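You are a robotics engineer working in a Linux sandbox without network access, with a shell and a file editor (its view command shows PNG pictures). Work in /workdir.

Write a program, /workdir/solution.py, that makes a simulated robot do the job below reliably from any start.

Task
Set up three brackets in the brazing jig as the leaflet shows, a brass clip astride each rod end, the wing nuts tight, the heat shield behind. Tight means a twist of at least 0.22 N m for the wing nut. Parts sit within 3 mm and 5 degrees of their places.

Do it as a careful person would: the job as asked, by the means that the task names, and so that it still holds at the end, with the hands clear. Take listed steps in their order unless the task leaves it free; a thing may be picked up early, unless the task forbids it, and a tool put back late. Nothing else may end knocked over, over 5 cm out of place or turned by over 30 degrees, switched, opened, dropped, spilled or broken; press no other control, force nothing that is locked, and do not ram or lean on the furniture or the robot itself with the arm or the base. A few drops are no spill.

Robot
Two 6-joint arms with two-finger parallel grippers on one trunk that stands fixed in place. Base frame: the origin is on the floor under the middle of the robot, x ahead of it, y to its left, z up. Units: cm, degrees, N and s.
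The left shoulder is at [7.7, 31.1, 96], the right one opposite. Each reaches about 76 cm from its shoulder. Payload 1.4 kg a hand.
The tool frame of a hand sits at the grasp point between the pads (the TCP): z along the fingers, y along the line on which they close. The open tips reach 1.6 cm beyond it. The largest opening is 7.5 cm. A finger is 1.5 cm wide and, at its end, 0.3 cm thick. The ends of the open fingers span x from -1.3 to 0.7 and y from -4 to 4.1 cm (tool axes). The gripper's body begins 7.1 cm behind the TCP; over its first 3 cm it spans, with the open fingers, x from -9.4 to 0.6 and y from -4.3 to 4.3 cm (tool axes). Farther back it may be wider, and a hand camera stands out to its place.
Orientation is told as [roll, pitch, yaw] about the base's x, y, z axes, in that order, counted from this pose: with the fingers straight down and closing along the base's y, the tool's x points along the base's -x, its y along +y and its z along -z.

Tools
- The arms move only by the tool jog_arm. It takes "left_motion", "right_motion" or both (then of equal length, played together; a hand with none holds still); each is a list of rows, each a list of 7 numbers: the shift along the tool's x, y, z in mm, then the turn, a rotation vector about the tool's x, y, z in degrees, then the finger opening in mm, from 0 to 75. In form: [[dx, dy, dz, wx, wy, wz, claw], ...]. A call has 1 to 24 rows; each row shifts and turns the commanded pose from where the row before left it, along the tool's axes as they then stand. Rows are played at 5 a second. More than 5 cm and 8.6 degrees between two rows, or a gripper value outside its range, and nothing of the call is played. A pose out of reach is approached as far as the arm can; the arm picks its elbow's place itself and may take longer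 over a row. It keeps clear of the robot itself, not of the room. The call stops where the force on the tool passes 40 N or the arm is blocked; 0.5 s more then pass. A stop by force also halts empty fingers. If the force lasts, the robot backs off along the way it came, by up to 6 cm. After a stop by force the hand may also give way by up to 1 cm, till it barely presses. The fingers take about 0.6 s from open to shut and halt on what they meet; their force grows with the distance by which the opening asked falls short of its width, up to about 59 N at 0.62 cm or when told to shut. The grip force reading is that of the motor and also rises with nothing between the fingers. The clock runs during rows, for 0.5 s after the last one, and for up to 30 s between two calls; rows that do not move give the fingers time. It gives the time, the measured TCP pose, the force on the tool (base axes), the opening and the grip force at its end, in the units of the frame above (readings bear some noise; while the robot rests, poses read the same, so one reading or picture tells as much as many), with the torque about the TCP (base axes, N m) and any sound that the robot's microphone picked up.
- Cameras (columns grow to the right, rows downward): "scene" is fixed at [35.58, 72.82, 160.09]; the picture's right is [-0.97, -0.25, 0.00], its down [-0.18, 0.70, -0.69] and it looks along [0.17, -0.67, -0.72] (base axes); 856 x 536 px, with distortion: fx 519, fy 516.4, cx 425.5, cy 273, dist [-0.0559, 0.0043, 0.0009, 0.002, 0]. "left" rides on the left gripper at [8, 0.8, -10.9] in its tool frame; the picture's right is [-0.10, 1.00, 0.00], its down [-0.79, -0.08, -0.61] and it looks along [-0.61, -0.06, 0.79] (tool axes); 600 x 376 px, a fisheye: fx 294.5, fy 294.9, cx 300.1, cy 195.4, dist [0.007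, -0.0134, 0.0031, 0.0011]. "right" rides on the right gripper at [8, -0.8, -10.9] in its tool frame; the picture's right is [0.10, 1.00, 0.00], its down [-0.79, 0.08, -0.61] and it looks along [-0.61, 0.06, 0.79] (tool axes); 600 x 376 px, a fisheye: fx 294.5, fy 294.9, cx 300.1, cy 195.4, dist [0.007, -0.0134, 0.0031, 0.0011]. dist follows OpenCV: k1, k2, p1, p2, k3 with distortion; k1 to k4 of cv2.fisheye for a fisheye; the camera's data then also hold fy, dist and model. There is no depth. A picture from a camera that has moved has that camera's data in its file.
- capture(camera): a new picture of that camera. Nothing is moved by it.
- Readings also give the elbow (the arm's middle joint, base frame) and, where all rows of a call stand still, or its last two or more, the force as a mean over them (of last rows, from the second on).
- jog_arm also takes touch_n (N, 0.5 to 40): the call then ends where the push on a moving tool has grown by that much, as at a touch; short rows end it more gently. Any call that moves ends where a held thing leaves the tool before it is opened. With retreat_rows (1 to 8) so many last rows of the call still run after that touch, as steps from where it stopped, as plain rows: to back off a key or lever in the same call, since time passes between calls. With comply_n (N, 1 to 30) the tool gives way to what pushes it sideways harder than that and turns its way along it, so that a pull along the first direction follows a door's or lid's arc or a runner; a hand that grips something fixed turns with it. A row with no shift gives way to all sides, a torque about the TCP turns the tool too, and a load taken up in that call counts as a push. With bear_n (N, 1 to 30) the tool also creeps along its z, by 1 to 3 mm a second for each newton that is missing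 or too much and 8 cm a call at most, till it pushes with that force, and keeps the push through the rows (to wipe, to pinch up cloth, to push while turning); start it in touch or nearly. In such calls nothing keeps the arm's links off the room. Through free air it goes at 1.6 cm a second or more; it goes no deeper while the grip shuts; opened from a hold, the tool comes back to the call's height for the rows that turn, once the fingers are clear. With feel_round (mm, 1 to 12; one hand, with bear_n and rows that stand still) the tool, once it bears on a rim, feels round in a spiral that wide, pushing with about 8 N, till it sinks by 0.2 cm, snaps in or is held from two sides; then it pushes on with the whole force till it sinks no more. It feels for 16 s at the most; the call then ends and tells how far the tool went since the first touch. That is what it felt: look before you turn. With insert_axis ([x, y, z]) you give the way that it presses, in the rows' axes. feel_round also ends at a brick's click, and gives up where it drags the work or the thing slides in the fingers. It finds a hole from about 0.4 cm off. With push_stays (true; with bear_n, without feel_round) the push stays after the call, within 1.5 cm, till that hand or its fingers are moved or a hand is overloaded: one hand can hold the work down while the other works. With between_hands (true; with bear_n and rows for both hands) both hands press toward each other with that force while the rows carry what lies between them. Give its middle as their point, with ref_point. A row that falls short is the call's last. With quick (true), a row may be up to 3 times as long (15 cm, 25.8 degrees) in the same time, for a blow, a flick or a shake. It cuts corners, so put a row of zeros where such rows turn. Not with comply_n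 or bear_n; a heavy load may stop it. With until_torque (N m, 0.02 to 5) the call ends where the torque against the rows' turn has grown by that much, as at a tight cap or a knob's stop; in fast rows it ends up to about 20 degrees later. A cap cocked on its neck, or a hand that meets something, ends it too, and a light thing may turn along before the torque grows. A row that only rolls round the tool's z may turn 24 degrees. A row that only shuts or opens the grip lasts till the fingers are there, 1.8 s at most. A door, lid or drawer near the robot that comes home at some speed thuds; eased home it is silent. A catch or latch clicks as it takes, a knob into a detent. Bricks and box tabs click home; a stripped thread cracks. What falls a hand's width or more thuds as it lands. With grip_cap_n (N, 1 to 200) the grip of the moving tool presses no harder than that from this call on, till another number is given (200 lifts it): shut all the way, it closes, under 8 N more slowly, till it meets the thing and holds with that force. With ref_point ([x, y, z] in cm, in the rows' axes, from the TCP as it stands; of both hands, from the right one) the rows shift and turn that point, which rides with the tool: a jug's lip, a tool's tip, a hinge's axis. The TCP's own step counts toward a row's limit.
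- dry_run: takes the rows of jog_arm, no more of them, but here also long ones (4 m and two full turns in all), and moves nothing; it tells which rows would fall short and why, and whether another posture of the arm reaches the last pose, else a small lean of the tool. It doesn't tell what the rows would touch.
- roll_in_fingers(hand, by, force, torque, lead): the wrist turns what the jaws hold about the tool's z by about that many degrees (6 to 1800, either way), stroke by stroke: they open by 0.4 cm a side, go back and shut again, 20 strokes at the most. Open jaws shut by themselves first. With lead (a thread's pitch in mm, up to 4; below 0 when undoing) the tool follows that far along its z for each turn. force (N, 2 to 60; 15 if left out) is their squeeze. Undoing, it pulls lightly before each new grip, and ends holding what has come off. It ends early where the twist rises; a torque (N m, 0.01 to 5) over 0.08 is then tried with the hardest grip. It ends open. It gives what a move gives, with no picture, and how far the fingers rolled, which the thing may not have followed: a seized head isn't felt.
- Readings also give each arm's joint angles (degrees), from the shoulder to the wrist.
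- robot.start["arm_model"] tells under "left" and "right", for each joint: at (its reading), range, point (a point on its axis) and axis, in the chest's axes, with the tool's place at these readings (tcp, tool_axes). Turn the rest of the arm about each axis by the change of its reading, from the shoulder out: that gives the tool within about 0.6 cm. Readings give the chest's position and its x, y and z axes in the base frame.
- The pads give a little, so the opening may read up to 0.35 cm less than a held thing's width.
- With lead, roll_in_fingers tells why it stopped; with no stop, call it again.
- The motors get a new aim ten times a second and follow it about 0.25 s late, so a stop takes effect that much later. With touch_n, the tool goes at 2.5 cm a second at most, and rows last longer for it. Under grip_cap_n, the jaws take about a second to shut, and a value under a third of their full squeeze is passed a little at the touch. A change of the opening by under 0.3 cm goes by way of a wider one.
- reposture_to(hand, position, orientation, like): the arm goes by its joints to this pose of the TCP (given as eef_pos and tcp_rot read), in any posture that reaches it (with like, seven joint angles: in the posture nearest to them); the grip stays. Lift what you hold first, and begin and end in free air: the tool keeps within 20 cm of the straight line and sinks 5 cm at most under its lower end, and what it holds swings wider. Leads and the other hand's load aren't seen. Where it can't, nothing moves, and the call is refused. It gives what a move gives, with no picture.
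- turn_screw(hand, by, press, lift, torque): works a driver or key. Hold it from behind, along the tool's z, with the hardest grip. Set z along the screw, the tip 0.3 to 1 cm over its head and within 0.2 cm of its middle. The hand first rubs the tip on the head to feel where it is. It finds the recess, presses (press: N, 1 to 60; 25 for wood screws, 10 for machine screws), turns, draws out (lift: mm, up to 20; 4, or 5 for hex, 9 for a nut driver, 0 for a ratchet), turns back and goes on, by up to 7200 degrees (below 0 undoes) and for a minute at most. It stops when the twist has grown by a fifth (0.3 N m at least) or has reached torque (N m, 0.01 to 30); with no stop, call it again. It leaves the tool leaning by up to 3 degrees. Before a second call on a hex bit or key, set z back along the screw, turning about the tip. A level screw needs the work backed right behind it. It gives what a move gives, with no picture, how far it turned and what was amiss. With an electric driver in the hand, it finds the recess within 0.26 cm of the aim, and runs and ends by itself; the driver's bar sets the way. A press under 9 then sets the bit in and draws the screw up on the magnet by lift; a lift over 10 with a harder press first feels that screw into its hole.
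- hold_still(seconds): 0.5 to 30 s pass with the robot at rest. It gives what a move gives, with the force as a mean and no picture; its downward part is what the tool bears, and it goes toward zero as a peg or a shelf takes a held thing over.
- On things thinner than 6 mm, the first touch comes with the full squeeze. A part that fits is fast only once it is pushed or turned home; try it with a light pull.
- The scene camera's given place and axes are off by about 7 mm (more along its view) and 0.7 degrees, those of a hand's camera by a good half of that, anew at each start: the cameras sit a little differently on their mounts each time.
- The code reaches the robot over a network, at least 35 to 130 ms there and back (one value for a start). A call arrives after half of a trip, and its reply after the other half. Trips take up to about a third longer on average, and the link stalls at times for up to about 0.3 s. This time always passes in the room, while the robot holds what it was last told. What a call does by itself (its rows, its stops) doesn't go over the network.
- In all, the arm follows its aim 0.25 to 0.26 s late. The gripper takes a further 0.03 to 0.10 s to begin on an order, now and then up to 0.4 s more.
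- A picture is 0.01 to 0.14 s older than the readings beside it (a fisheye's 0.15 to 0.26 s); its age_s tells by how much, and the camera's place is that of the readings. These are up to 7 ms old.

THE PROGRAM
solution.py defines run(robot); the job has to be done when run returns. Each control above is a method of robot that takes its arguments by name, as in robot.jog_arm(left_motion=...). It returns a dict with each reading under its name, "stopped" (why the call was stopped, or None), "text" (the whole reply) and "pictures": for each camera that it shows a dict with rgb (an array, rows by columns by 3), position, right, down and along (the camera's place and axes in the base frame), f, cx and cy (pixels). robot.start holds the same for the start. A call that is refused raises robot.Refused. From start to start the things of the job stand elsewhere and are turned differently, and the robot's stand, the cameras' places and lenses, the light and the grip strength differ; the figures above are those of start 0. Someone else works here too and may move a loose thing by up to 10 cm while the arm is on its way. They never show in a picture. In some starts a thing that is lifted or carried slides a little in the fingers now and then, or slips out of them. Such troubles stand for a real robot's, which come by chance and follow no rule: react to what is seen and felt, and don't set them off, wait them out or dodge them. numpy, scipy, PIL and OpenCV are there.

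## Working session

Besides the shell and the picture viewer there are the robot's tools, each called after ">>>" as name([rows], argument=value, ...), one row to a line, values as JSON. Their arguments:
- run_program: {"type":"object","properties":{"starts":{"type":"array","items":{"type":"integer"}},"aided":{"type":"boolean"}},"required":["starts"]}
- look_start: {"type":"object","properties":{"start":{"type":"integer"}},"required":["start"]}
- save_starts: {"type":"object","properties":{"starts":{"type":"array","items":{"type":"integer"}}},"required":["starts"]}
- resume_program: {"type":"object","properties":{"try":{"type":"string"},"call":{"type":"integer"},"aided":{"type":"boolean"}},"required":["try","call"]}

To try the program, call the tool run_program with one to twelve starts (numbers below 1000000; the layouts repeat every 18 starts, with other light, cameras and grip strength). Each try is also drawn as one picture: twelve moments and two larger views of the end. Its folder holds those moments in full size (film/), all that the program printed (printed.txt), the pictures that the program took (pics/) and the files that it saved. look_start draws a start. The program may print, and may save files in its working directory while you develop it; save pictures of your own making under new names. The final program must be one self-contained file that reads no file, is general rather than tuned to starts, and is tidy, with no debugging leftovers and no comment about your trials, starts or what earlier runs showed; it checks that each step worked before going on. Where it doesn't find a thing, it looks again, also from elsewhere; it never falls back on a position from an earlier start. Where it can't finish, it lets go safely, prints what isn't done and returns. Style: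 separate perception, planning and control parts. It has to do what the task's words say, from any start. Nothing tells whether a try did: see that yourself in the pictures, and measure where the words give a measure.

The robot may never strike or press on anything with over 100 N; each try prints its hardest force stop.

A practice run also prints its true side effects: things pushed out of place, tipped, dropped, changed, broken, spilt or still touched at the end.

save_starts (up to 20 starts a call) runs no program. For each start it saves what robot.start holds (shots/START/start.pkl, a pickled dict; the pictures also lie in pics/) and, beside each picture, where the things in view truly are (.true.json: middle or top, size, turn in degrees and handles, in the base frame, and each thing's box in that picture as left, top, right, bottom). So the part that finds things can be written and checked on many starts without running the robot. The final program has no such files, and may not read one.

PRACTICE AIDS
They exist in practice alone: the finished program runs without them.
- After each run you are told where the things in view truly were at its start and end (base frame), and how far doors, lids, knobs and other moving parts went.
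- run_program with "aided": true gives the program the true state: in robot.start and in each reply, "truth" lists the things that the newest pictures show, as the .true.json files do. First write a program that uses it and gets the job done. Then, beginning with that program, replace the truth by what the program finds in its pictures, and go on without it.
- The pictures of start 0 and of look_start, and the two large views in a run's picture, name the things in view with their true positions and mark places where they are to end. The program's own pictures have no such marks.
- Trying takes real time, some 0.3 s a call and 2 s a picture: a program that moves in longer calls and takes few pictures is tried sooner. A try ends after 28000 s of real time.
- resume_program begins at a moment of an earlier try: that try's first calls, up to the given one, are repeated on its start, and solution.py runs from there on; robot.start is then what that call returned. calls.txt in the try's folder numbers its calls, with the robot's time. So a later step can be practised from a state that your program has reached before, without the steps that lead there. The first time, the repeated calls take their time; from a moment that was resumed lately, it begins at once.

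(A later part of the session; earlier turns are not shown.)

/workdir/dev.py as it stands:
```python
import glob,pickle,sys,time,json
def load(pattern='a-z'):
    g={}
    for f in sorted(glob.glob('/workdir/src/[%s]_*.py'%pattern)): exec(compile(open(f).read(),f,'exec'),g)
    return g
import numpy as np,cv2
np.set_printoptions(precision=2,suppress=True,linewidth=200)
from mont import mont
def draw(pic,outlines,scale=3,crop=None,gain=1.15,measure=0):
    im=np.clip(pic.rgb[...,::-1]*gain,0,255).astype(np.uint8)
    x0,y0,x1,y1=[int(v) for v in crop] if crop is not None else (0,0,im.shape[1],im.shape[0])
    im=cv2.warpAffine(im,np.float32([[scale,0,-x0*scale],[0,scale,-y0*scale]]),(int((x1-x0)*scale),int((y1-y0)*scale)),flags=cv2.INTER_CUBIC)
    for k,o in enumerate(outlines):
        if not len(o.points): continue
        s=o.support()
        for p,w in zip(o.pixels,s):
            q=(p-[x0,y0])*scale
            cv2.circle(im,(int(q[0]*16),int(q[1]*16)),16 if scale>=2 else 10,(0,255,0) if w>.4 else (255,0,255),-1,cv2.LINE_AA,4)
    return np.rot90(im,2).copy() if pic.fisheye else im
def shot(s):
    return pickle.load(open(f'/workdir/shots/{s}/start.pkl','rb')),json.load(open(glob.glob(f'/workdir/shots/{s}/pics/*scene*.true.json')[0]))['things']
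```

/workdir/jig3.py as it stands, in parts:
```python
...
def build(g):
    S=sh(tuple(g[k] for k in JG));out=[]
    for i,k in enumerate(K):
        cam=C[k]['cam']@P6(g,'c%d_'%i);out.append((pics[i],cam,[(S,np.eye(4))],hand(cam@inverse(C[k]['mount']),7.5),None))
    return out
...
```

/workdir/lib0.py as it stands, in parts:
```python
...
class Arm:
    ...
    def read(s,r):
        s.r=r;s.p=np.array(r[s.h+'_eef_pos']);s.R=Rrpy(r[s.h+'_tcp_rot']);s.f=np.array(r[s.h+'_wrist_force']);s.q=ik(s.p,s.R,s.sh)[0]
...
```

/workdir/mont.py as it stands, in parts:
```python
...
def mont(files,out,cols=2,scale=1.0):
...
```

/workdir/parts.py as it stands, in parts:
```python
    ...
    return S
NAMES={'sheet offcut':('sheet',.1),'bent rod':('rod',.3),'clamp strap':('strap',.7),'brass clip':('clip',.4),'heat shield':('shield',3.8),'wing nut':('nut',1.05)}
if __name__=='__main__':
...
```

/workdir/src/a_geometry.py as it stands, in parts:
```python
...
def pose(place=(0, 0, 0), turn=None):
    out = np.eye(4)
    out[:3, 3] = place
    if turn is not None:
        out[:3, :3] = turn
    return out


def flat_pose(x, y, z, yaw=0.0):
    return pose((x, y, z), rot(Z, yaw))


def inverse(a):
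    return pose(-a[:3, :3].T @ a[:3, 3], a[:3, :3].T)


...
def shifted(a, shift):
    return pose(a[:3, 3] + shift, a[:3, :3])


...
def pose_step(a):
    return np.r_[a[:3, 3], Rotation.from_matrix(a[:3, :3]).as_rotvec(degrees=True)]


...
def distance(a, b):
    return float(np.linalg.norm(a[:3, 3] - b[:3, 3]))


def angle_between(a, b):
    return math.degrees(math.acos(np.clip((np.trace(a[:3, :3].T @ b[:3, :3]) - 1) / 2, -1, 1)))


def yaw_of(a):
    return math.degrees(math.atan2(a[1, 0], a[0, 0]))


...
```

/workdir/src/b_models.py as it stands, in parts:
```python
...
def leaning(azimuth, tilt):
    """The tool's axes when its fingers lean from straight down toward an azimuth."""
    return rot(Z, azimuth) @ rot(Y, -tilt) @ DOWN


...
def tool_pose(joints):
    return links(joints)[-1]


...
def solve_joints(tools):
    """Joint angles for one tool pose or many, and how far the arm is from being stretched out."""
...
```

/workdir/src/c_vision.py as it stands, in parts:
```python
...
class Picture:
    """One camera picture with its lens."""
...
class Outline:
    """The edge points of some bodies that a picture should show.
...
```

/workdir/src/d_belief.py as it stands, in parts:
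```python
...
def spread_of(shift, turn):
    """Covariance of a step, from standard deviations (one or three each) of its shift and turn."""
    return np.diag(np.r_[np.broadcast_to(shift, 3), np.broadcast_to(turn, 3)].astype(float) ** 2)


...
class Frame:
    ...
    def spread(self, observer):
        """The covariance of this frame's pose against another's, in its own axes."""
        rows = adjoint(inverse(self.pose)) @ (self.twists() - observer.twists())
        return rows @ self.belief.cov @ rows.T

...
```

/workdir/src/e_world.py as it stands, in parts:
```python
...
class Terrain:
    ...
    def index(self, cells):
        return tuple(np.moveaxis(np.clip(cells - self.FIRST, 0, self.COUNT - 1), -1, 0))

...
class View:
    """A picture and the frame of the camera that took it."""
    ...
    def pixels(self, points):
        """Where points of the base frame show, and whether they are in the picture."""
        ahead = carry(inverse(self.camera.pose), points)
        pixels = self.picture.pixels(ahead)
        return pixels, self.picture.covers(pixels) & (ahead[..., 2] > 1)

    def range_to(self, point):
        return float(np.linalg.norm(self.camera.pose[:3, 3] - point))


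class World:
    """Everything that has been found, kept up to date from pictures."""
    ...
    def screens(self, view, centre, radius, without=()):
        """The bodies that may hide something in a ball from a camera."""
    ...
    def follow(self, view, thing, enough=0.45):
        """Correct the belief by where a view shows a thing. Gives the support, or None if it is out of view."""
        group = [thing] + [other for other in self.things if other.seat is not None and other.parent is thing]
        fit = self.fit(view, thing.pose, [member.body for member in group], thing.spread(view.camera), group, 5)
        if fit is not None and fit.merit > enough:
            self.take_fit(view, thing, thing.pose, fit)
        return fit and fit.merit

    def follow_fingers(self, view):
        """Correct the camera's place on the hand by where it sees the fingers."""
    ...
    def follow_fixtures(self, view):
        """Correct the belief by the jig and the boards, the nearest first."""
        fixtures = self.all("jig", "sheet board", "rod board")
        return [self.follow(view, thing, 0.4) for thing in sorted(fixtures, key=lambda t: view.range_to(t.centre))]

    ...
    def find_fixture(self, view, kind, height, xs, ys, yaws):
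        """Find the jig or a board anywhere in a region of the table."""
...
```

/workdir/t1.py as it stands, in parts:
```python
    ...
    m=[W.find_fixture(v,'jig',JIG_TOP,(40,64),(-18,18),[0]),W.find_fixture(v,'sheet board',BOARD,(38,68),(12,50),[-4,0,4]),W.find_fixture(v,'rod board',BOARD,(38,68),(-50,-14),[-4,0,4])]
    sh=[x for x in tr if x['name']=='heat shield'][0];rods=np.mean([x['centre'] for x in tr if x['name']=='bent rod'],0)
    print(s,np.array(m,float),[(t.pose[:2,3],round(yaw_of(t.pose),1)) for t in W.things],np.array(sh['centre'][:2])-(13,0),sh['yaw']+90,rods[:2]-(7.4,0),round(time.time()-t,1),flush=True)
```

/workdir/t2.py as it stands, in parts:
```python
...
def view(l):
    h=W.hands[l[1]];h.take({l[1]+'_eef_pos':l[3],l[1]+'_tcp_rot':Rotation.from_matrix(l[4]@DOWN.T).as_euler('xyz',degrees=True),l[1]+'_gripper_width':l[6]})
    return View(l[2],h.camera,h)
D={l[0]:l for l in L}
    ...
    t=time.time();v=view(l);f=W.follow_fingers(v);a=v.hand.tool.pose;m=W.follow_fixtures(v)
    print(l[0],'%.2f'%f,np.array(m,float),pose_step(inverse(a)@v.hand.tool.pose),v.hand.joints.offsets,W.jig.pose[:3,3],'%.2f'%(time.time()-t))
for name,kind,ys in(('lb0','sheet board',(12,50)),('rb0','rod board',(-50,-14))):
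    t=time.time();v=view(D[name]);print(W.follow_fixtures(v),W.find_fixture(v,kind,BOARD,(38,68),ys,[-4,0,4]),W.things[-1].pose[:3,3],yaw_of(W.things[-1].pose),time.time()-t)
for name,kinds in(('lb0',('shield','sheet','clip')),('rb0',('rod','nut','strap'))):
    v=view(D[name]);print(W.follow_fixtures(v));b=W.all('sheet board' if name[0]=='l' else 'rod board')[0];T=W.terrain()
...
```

```bash
cd /workdir && cat > t3.py <<'E'
src=open('t2.py').read()
exec(src[:src.index("for name,kinds in")].replace("print(l[0]","(l[0]"))
K={'sheet offcut':'sheet','brass clip':'clip','heat shield':'shield','bent rod':'rod','clamp strap':'strap'}
for t in D['lb0'][5]:
    if t['name'] in K:
        k=K[t['name']];p=flat_pose(t['centre'][0]+.7,t['centre'][1],t['foot_top_z'][0],t['yaw']+90)
        W.add(k,p,spread_of((.2,.2,.02),(.2,.2,2)))
for x,y,a in((37.59,-37.84,105),(38.12,-30.34,85),(37.3,-45.3,120)): W.add('nut',flat_pose(x,y,74.9,a),spread_of((.3,.3,.02),(.2,.2,10)))
ims=[]
for name in('lb0','lb1','lb2','lb3','lb4','lb5','lb6','rb0','rb2','rb3','rb4','rb5'):
    v=view(D[name]);W.follow_fingers(v);m=W.follow_fixtures(v);out=[]
    for t in sorted(W.things[3:],key=lambda t:-t.shape.radius):
        if v.range_to(t.centre)<35:
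            s=W.follow(v,t)
            if s is not None:
                out.append('%s %.2f'%(t.kind,s))
                if t.kind in('clip','nut') and v.range_to(t.centre)<(20 if name[1:]!='b0' else 35):
                    o=Outline(v.picture,v.camera.pose,[t.body],W.screens(v,t.centre,2,[t]));c=v.pixels(t.centre)[0];r=np.clip(1.5*t.shape.radius*295/v.range_to(t.centre),15,80)
                    im=draw(v.picture,[o],240/(2*r),(c[0]-r,c[1]-r,c[0]+r,c[1]+r));cv2.putText(im,'%s %.2f'%(name,s),(2,14),0,.5,(255,255,255));ims.append(im)
    print(name,np.array(m,float),out)
for t in W.things: print(t.kind,t.pose[:3,3],'%.1f'%yaw_of(t.pose),np.sqrt(np.diag(t.spread(W.jig))))
mont(ims[:28],'v/a.png',7)
E
python3 t3.py 8
```

```text
[0.8006091742985015] 0.609335955232206 [43.66 28.43 74.89] 0.375441384845973 0.9856770038604736
[0.7629128783364564, None] 0.7830082676235567 [ 50.07 -38.75  74.89] -3.989057178380008 0.9867715835571289
lb0 [0.65 0.84  nan] ['sheet 1.00', 'sheet 0.94', 'sheet 0.92', 'clip 0.76', 'clip 0.77', 'clip 0.66', 'clip 0.66', 'clip 0.70', 'clip 0.70']
lb1 [0.48 0.84  nan] ['shield 0.80', 'sheet 0.92', 'clip 0.67', 'clip 0.66']
lb2 [0.46 0.61  nan] ['shield 0.83', 'sheet 0.78', 'sheet 0.75', 'sheet 0.67', 'clip 0.68', 'clip 0.92', 'clip 0.74', 'clip 0.66', 'clip 0.56']
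lb3 [0.52 0.7   nan] ['shield 0.81', 'sheet 0.96', 'sheet 0.93', 'sheet 0.71', 'clip 0.76', 'clip 0.71', 'clip 0.68', 'clip 0.68', 'clip 0.64', 'clip 0.65']
lb4 [0.41 0.15  nan] ['shield 0.16', 'sheet 0.25', 'sheet 0.33', 'sheet 0.26', 'clip 0.15', 'clip 0.27']
lb5 [0.5  0.35  nan] ['sheet 0.78', 'sheet 0.75', 'sheet 0.64', 'clip 0.42', 'clip 0.30', 'clip 0.21', 'clip 0.20', 'clip 0.46', 'clip 0.35']
lb6 [0.47 0.67 0.69] ['shield 0.77', 'sheet 0.60', 'sheet 0.78', 'sheet 0.88', 'clip 0.71', 'clip 0.74', 'clip 0.56', 'clip 0.65', 'clip 0.66', 'clip 0.65']
rb0 [0.88 0.8   nan] ['strap 0.95', 'strap 0.87', 'nut 0.87', 'nut 0.86', 'nut 0.79']
rb2 [0.79 0.75  nan] ['rod 0.73', 'rod 0.70', 'rod 0.63', 'strap 0.85', 'strap 0.87', 'nut 0.83', 'nut 0.84', 'nut 0.84']
rb3 [0.83 0.74  nan] ['rod 0.61', 'rod 0.72', 'rod 0.73', 'strap 0.83', 'strap 0.85', 'nut 0.85', 'nut 0.85', 'nut 0.79']
rb4 [0.78 0.7  0.57] ['rod 0.66', 'rod 0.73', 'rod 0.77', 'strap 0.88', 'strap 0.92', 'nut 0.78', 'nut 0.80', 'nut 0.82']
rb5 [0.76  nan  nan] ['rod 0.72', 'rod 0.78', 'rod 0.64', 'strap 0.09', 'strap 0.82', 'nut 0.85']
jig [51.29 -5.58 81.22] 0.0 [0. 0. 0. 0. 0. 0.]
sheet board [43.52 28.53 74.88] 0.4 [0.04 0.03 0.02 0.05 0.05 0.07]
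rod board [ 50.11 -38.61  74.88] -3.9 [0.03 0.03 0.02 0.05 0.05 0.08]
sheet [37.21 33.64 75.81] 2.3 [0.04 0.03 0.03 0.14 0.15 0.19]
rod [ 57.93 -30.9   75.9 ] -2.8 [0.07 0.05 0.02 0.17 0.14 0.35]
strap [ 46.04 -48.48  74.91] -146.9 [0.04 0.03 0.03 0.17 0.18 0.31]
clip [37.76 24.28 74.91] 0.5 [0.03 0.03 0.03 0.2  0.2  1.15]
clip [37.79 19.45 74.9 ] -6.5 [0.03 0.04 0.03 0.2  0.2  1.34]
sheet [45.24 33.69 75.8 ] -2.9 [0.04 0.03 0.03 0.14 0.14 0.22]
rod [ 57.43 -39.1   75.89] -5.9 [0.06 0.04 0.03 0.17 0.15 0.28]
strap [37.5 -8.6 74. ] 18.0 [0.21 0.21 0.03 0.2  0.2  2.  ]
clip [45.29 24.33 74.9 ] 7.2 [0.04 0.04 0.02 0.2  0.2  1.37]
clip [45.28 19.53 74.9 ] 0.1 [0.03 0.04 0.02 0.2  0.2  1.48]
sheet [53.23 33.75 75.8 ] 1.2 [0.04 0.03 0.03 0.15 0.15 0.25]
rod [ 56.87 -47.33  75.9 ] -2.6 [0.07 0.04 0.03 0.17 0.15 0.31]
strap [ 43.88 -55.87  74.  ] -67.7 [0.04 0.05 0.03 0.17 0.18 0.39]
clip [52.8  24.33 74.89] 14.0 [0.04 0.03 0.02 0.2  0.2  1.47]
clip [52.83 19.52 74.89] 7.2 [0.04 0.04 0.02 0.2  0.2  1.65]
shield [61.74 28.68 74.92] 0.2 [0.04 0.03 0.02 0.1  0.16 0.2 ]
nut [ 37.61 -37.76  74.9 ] 106.3 [0.03 0.03 0.03 0.19 0.19 0.63]
nut [ 38.11 -30.27  74.89] 86.0 [0.03 0.03 0.02 0.2  0.19 0.57]
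nut [ 37.11 -45.26  74.9 ] 126.2 [0.04 0.03 0.03 0.19 0.19 0.5 ]
```

View /workdir/v/a.png

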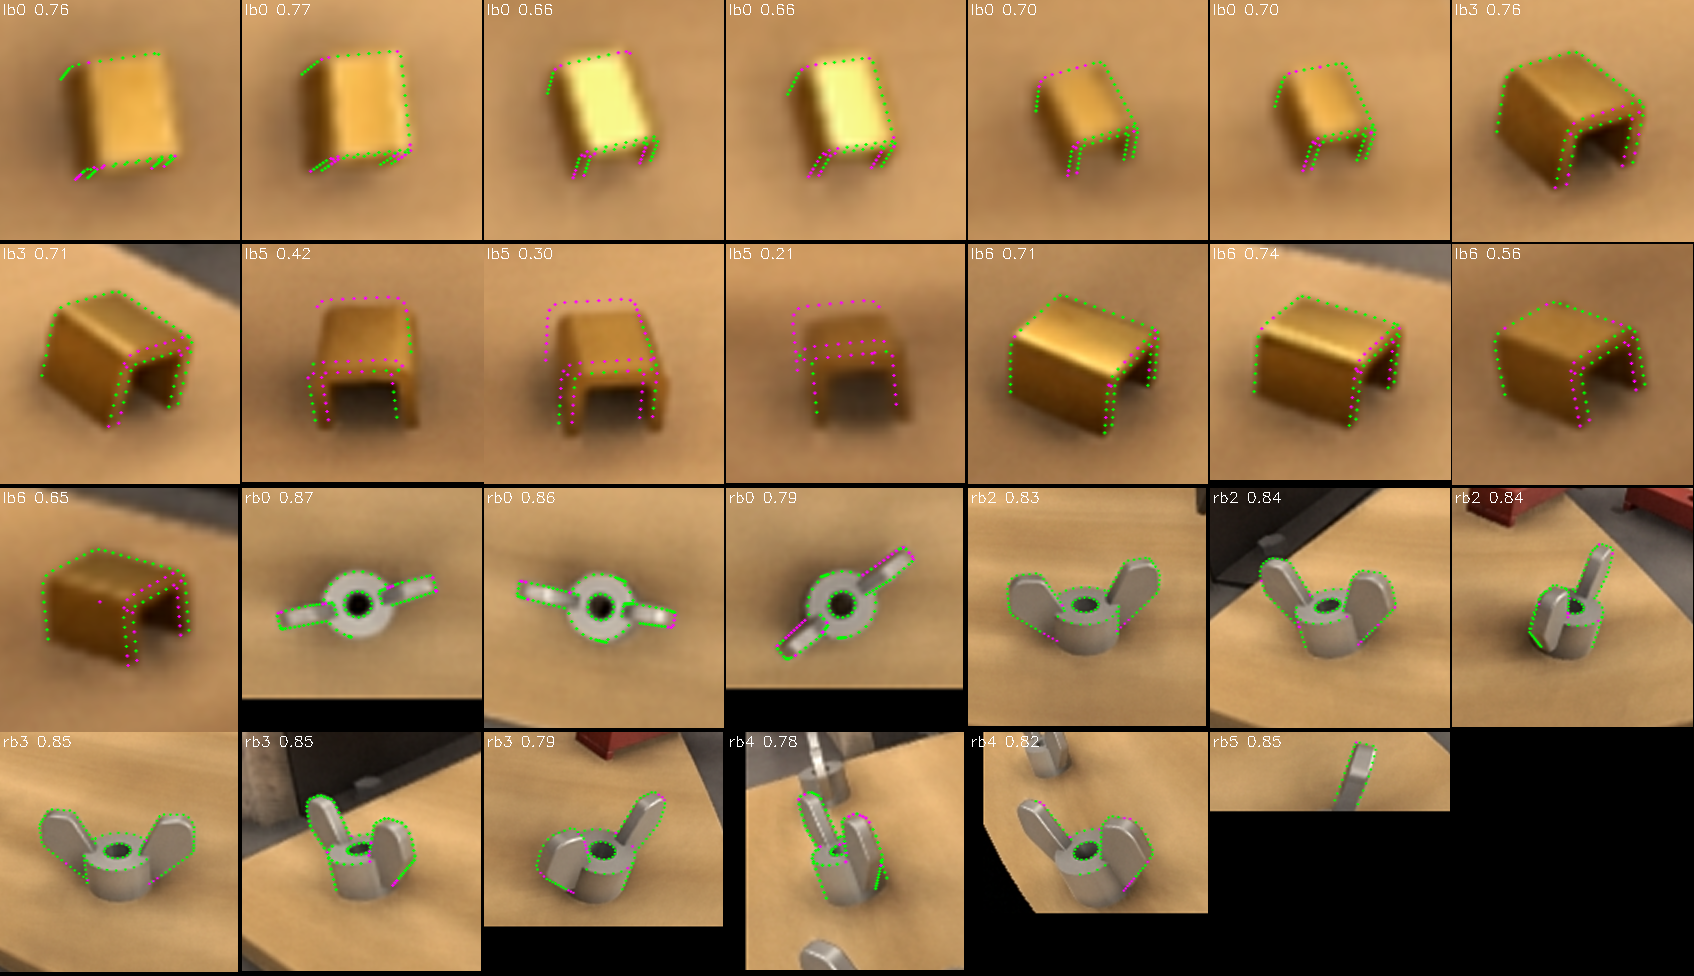

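```bash
cd /workdir && ls runs/005_start8 runs/005_start8/pics | head -30; ls runs/005_start8/pics | wc -l; du -sh runs; df -h . | tail -1; tail -5 runs/005_start8/calls.txt; head -c 2500 runs/005_start8/printed.txt; cat runs/005_start8/pics/$(ls runs/005_start8/pics | grep json | sed -n 5p)
```

```text
runs/005_start8:
calls.txt
film
film.png
log.pkl
pics
printed.txt
solution.py

runs/005_start8/pics:
000_left.json
000_left.png
000_right.json
000_right.png
000_scene.json
000_scene.png
005_left.json
005_left.png
007_left.json
007_left.png
009_left.json
009_left.png
012_left.json
012_left.png
014_left.json
014_left.png
018_left.json
018_left.png
020_left.json
020_left.png
132
265M	runs
/dev/vda        252G  1.8G   80G   3% /
137 184.4 s capture
138 187.8 s jog_arm
139 187.9 s capture
140 188.0 s dry_run
141 188.0 s dry_run
every row is in reach
left hand would fall short: row 1 (row 1: the arm would meet the other arm; short by 34.4 cm and 0.0 degrees; no clear posture reaches the last pose from here)
{"position": [44.65, 9.36, 94.09], "right": [0.2498, 0.9654, 0.0755], "down": [0.113, -0.1065, 0.9879], "along": [0.9617, -0.2383, -0.1357], "f": 294.5, "cx": 300.1, "cy": 195.4, "fy": 294.9, "dist": [0.007, -0.0134, 0.0031, 0.0011], "model": "fisheye", "age_s": 0.212}
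```

```bash
cd /workdir && cat > src/g_control.py <<'E'


# =============================================================================
# Control: moving an arm by its joints, and looking
# =============================================================================

class Arm:
    """Drives one arm. Its aim is kept as joint angles, since friction makes each joint trail on its own."""

    LAG = np.array([0.06, 0.25, 0.12, 0.68, 0.58, 0.65])
    FAST, SLOW = 1.0, 0.25

    def __init__(self, robot, world, side):
        self.robot, self.world, self.side = robot, world, side
        self.hand = world.hands[side]
        self.aim, self.claw, self.reply = None, 7.5, None

    @property
    def readings(self):
        return self.hand.joints.readings

    @property
    def tool(self):
        return self.hand.tool.pose

    def take(self, reply):
        self.reply = reply
        for hand in self.world.hands.values():
            hand.take(reply)

    def reposture(self, joints):
        """Go straight to some joint angles; this also tells what the aim is."""
        tool = tool_pose(joints)
        angles = Rotation.from_matrix(tool[:3, :3] @ DOWN.T).as_euler("xyz", degrees=True)
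        self.take(self.robot.reposture_to(hand=self.side, position=(tool[:3, 3] + SHOULDERS[self.side]).tolist(),
                                          orientation=angles.tolist()))
        self.aim = np.array(joints, float)

    def play(self, aims, claw=None, **options):
        """Play one row for each aim."""
        self.claw = self.claw if claw is None else float(np.clip(claw, 0, 7.5))
        tools = [tool_pose(aim) for aim in [self.aim, *aims]]
        rows = [[*(pose_step(inverse(a) @ b) * (10, 10, 10, 1, 1, 1)).tolist(), 10 * self.claw]
                for a, b in zip(tools, tools[1:])]
        for first in range(0, len(rows), 24):
            self.take(self.robot.jog_arm(**{self.side + "_motion": rows[first:first + 24]}, **options))
            if self.reply["stopped"]:
                self.reposture(self.readings)
                return False
        self.aim = np.array(aims[-1], float)
        return True

    def glide(self, legs, claw=None, rest=0):
        """Pass through (joint angles, speed) legs, easing in and out."""
        aims, last = [self.aim], self.aim
        for goal, speed in legs:
            tools = [tool_pose(last + (goal - last) * share) for share in np.linspace(0, 1, 7)]
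            pace = max(max(distance(a, b) / 4.6, angle_between(a, b) / 8.0) for a, b in zip(tools, tools[1:]))
            count = max(1, math.ceil(6 * pace / speed))
            aims += [last + (goal - last) * (k + 1) / count for k in range(count)]
            last = goal
        ease = 4 if np.abs(np.diff(aims, axis=0)).max() > 1.5 else 2
        aims = np.array([aims[0]] * (ease - 1) + aims + [aims[-1]] * (ease - 1))
        aims = [aims[k:k + ease].mean(0) for k in range(1, len(aims) - ease + 1)]
        return self.play(aims + aims[-1:] * rest, claw)

    def wait(self, seconds=0.5):
        self.take(self.robot.hold_still(seconds=seconds))

    def view(self):
        return View(self.robot.capture(camera=self.side)["pictures"][self.side], self.hand.camera, self.hand)
E
cat > devlog.py <<'E'


import pickle, time, traceback
np.set_printoptions(precision=2, suppress=True, linewidth=200)
class Logged:
    def __init__(s, robot):
        s._r, s.start, s.Refused = robot, robot.start, robot.Refused
        s.log = [('start', {}, s.thin(robot.start))]
    def thin(s, r):
        r = dict(r)
        if r.get('pictures'): r['pictures'] = {k: {a: b for a, b in v.items() if a != 'rgb'} for k, v in r['pictures'].items()}
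        return r
    def __getattr__(s, n):
        def f(**k):
            r = getattr(s._r, n)(**k); s.log.append((n, k, s.thin(r))); return r
        return f
NOTES = []
def note(*a):
    NOTES.append((len(ROBOT.log) - 1, a))
def run(robot):
    global ROBOT
    ROBOT = Logged(robot); t = time.time(); c = time.process_time()
    try: main(ROBOT)
    except Exception: traceback.print_exc(limit=-4)
    pickle.dump((ROBOT.log, NOTES), open('log.pkl', 'wb'))
    print('real %.0f cpu %.0f calls %d' % (time.time() - t, time.process_time() - c, len(ROBOT.log)))
E
cat > x1.py <<'E'
def main(robot):
    W=World(robot.start);A={s:Arm(robot,W,s) for s in SHOULDERS}
    for s,a in A.items():
        g=1 if s=='left' else -1
        a.reposture(np.array([15*g,-25,100,75,0,0.]))
    v=View(robot.capture(camera='scene')['pictures']['scene'],W.scene)
    print(W.find_fixture(v,'jig',JIG_TOP,(40,64),(-18,18),[0]))
    a=A['left'];r=robot.dry_run(left_motion=[[0,0,0,0,0,0,75]]);print(list(r))
    def series(tag,n):
        for i in range(n):
            p=Picture(robot.capture(camera='left')['pictures']['left']).told
            note('ser',tag,p,a.aim)
    def goal(p,az,t): return solve_joints(pose(np.array(p)-SHOULDERS['left'],leaning(az,t)))[0]
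    q=goal((56,6,90),-10,40);a.glide([(q,1.)]);note('q',a.readings-a.aim);series('glide',12)
    a.play([a.aim+[.2,.6,.8,1.5,1,1]]);note('q',a.readings-a.aim);series('step',12)
    rng=np.random.default_rng(0)
    for k in range(12):
        q0=goal((rng.uniform(48,58),rng.uniform(2,12),91),rng.uniform(-40,0),40);T=tool_pose(q0)
        a.glide([(q0,1.)]);q=solve_joints(shifted(T,-3*Z))[0];mode=k%3
        s=np.sign(q-a.readings)*np.minimum(1,np.abs(q-a.readings)/.2)
        if mode==2:
            a.glide([(q,.2)]);amp=np.array([.15,.6,.6,1.3,1.1,1.2]);a.play([q+amp*f for f in(1,-.85,.7,-.55,.4,-.25,0,0)])
        else: a.glide([(q+s*a.LAG,.2 if mode else .06)])
        for i in range(6):
            e=q-a.readings;note('settle',k,mode,i,e,a.aim-a.readings,(tool_pose(a.readings)-tool_pose(q))[:3,3])
            if i==0: a.wait(.5);continue
            s=np.sign(e);d=a.aim-a.readings;big=np.abs(e)>[.05,.06,.09,.12,.25,.4]
            a.play([np.where(big,q+s*np.maximum(.8*a.LAG,s*d),a.aim)]*2)
E
cat > build.sh <<'E'
#!/bin/bash
# build.sh x1.py : dev build;  build.sh : final build
cd /workdir
if [ -n "$1" ]; then cat src/[a-z]_*.py > solution.py; echo >> solution.py; echo "def run_job(robot): return _job(robot)
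_job = globals().get('run')" >> solution.py; cat "$@" devlog.py >> solution.py; else cat src/[a-z]_*.py > solution.py; fi
python3 -m py_compile solution.py && wc -l solution.py
E
chmod +x build.sh; ./build.sh x1.py
```

```text
1137 solution.py
```

>>> run_program(starts=[6,3])

```text
start 6: the program ran to its end; ended at 137 s after 130 calls; force stops 0; side effects: none; picture: runs/008_start6/film.png
truly, at the start (base frame, cm): sheet offcut middle [43.3, 43.0, 75.9], turned -85.0 degrees; bent rod middle [64.4, -19.2, 76.2], turned -88.0 degrees; clamp strap middle [48.2, -20.1, 75.6], turned 99.0 degrees; brass clip middle [44.2, 33.7, 75.3], turned -87.0 degrees; brass clip middle [44.4, 28.9, 75.3], turned -94.0 degrees; sheet offcut middle [51.3, 43.4, 75.9], turned -90.0 degrees; bent rod middle [64.5, -27.4, 76.2], turned -91.0 degrees; clamp strap middle [39.7, -17.0, 75.1], turned 98.0 degrees; sheet offcut middle [59.3, 43.7, 75.9], turned -86.0 degrees; bent rod middle [64.7, -35.6, 76.2], turned -88.0 degrees; clamp strap middle [49.4, -44.8, 74.7], turned -73.0 degrees; heat shield middle [68.0, 39.0, 78.7], turned -87.0 degrees; wing nut middle [44.5, -20.2, 75.9], turned -89.0 degrees; wing nut middle [44.7, -27.7, 75.9], turned -69.0 degrees; wing nut middle [44.8, -35.2, 75.9], turned -49.0 degrees; sheet board middle [55.0, 38.4, 75.4], turned -87.0 degrees
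truly, at the end (base frame, cm): sheet offcut middle [43.3, 43.0, 75.9], turned -85.0 degrees; bent rod middle [64.4, -19.2, 76.2], turned -88.0 degrees; clamp strap middle [48.2, -20.1, 75.6], turned 99.0 degrees; sheet offcut middle [51.3, 43.4, 75.9], turned -90.0 degrees; bent rod middle [64.5, -27.4, 76.2], turned -91.0 degrees; clamp strap middle [39.7, -17.0, 75.1], turned 98.0 degrees; brass clip middle [51.7, 34.1, 75.3], turned -80.0 degrees; brass clip middle [51.9, 29.3, 75.3], turned -87.0 degrees; sheet offcut middle [59.3, 43.7, 75.9], turned -86.0 degrees; bent rod middle [64.7, -35.6, 76.2], turned -88.0 degrees; clamp strap middle [49.4, -44.8, 74.7], turned -73.0 degrees; brass clip middle [59.2, 34.4, 75.3], turned -73.0 degrees; brass clip middle [59.4, 29.6, 75.3], turned -80.0 degrees; heat shield middle [68.0, 39.0, 78.7], turned -87.0 degrees; wing nut middle [44.5, -20.2, 75.9], turned -89.0 degrees; wing nut middle [44.7, -27.7, 75.9], turned -69.0 degrees
0.4680841779020458
['stopped', 'text', 'every row is in reach', 'pictures']
real 153 cpu 3 calls 131

start 3: the program ran to its end; ended at 144 s after 130 calls; force stops 0; side effects: none; picture: runs/008_start3/film.png
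truly, at the start (base frame, cm): sheet offcut middle [38.5, 33.9, 75.9], turned -88.0 degrees; bent rod middle [57.5, -30.4, 76.2], turned -89.0 degrees; clamp strap middle [51.0, -56.6, 74.7], turned 161.0 degrees; brass clip middle [39.0, 24.6, 75.3], turned -90.0 degrees; brass clip middle [39.1, 19.8, 75.3], turned -97.0 degrees; sheet offcut middle [46.5, 34.0, 75.9], turned -93.0 degrees; bent rod middle [57.5, -38.6, 76.2], turned -92.0 degrees; clamp strap middle [67.9, -18.8, 74.7], turned -6.0 degrees; brass clip middle [46.5, 24.7, 75.3], turned -83.0 degrees; brass clip middle [46.6, 19.9, 75.3], turned -90.0 degrees; sheet offcut middle [54.5, 34.1, 75.9], turned -89.0 degrees; bent rod middle [57.5, -46.8, 76.2], turned -89.0 degrees; clamp strap middle [43.8, -50.2, 75.3], turned 90.0 degrees; brass clip middle [54.0, 24.7, 75.3], turned -76.0 degrees; brass clip middle [54.1, 20.0, 75.3], turned -83.0 degrees; heat shield middle [63.0, 29.0, 78.7], turned -90.0 degrees
truly, at the end (base frame, cm): bent rod middle [57.5, -30.4, 76.2], turned -89.0 degrees; clamp strap middle [51.0, -56.6, 74.7], turned 161.0 degrees; brass clip middle [39.0, 24.6, 75.3], turned -90.0 degrees; brass clip middle [39.1, 19.8, 75.3], turned -97.0 degrees; sheet offcut middle [46.5, 34.0, 75.9], turned -93.0 degrees; bent rod middle [57.5, -38.6, 76.2], turned -92.0 degrees; clamp strap middle [67.9, -18.8, 74.7], turned -6.0 degrees; brass clip middle [46.5, 24.7, 75.3], turned -83.0 degrees; brass clip middle [46.6, 19.9, 75.3], turned -90.0 degrees; sheet offcut middle [54.5, 34.1, 75.9], turned -89.0 degrees; bent rod middle [57.5, -46.8, 76.2], turned -89.0 degrees; clamp strap middle [43.8, -50.2, 75.3], turned 90.0 degrees; brass clip middle [54.0, 24.7, 75.3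], turned -76.0 degrees; brass clip middle [54.1, 20.0, 75.3], turned -83.0 degrees; heat shield middle [63.0, 29.0, 78.7], turned -90.0 degrees; wing nut middle [37.6, -31.1, 75.9], turned -90.0 degrees
0.7926078617525191
['stopped', 'text', 'every row is in reach', 'pictures']
real 155 cpu 3 calls 131
```

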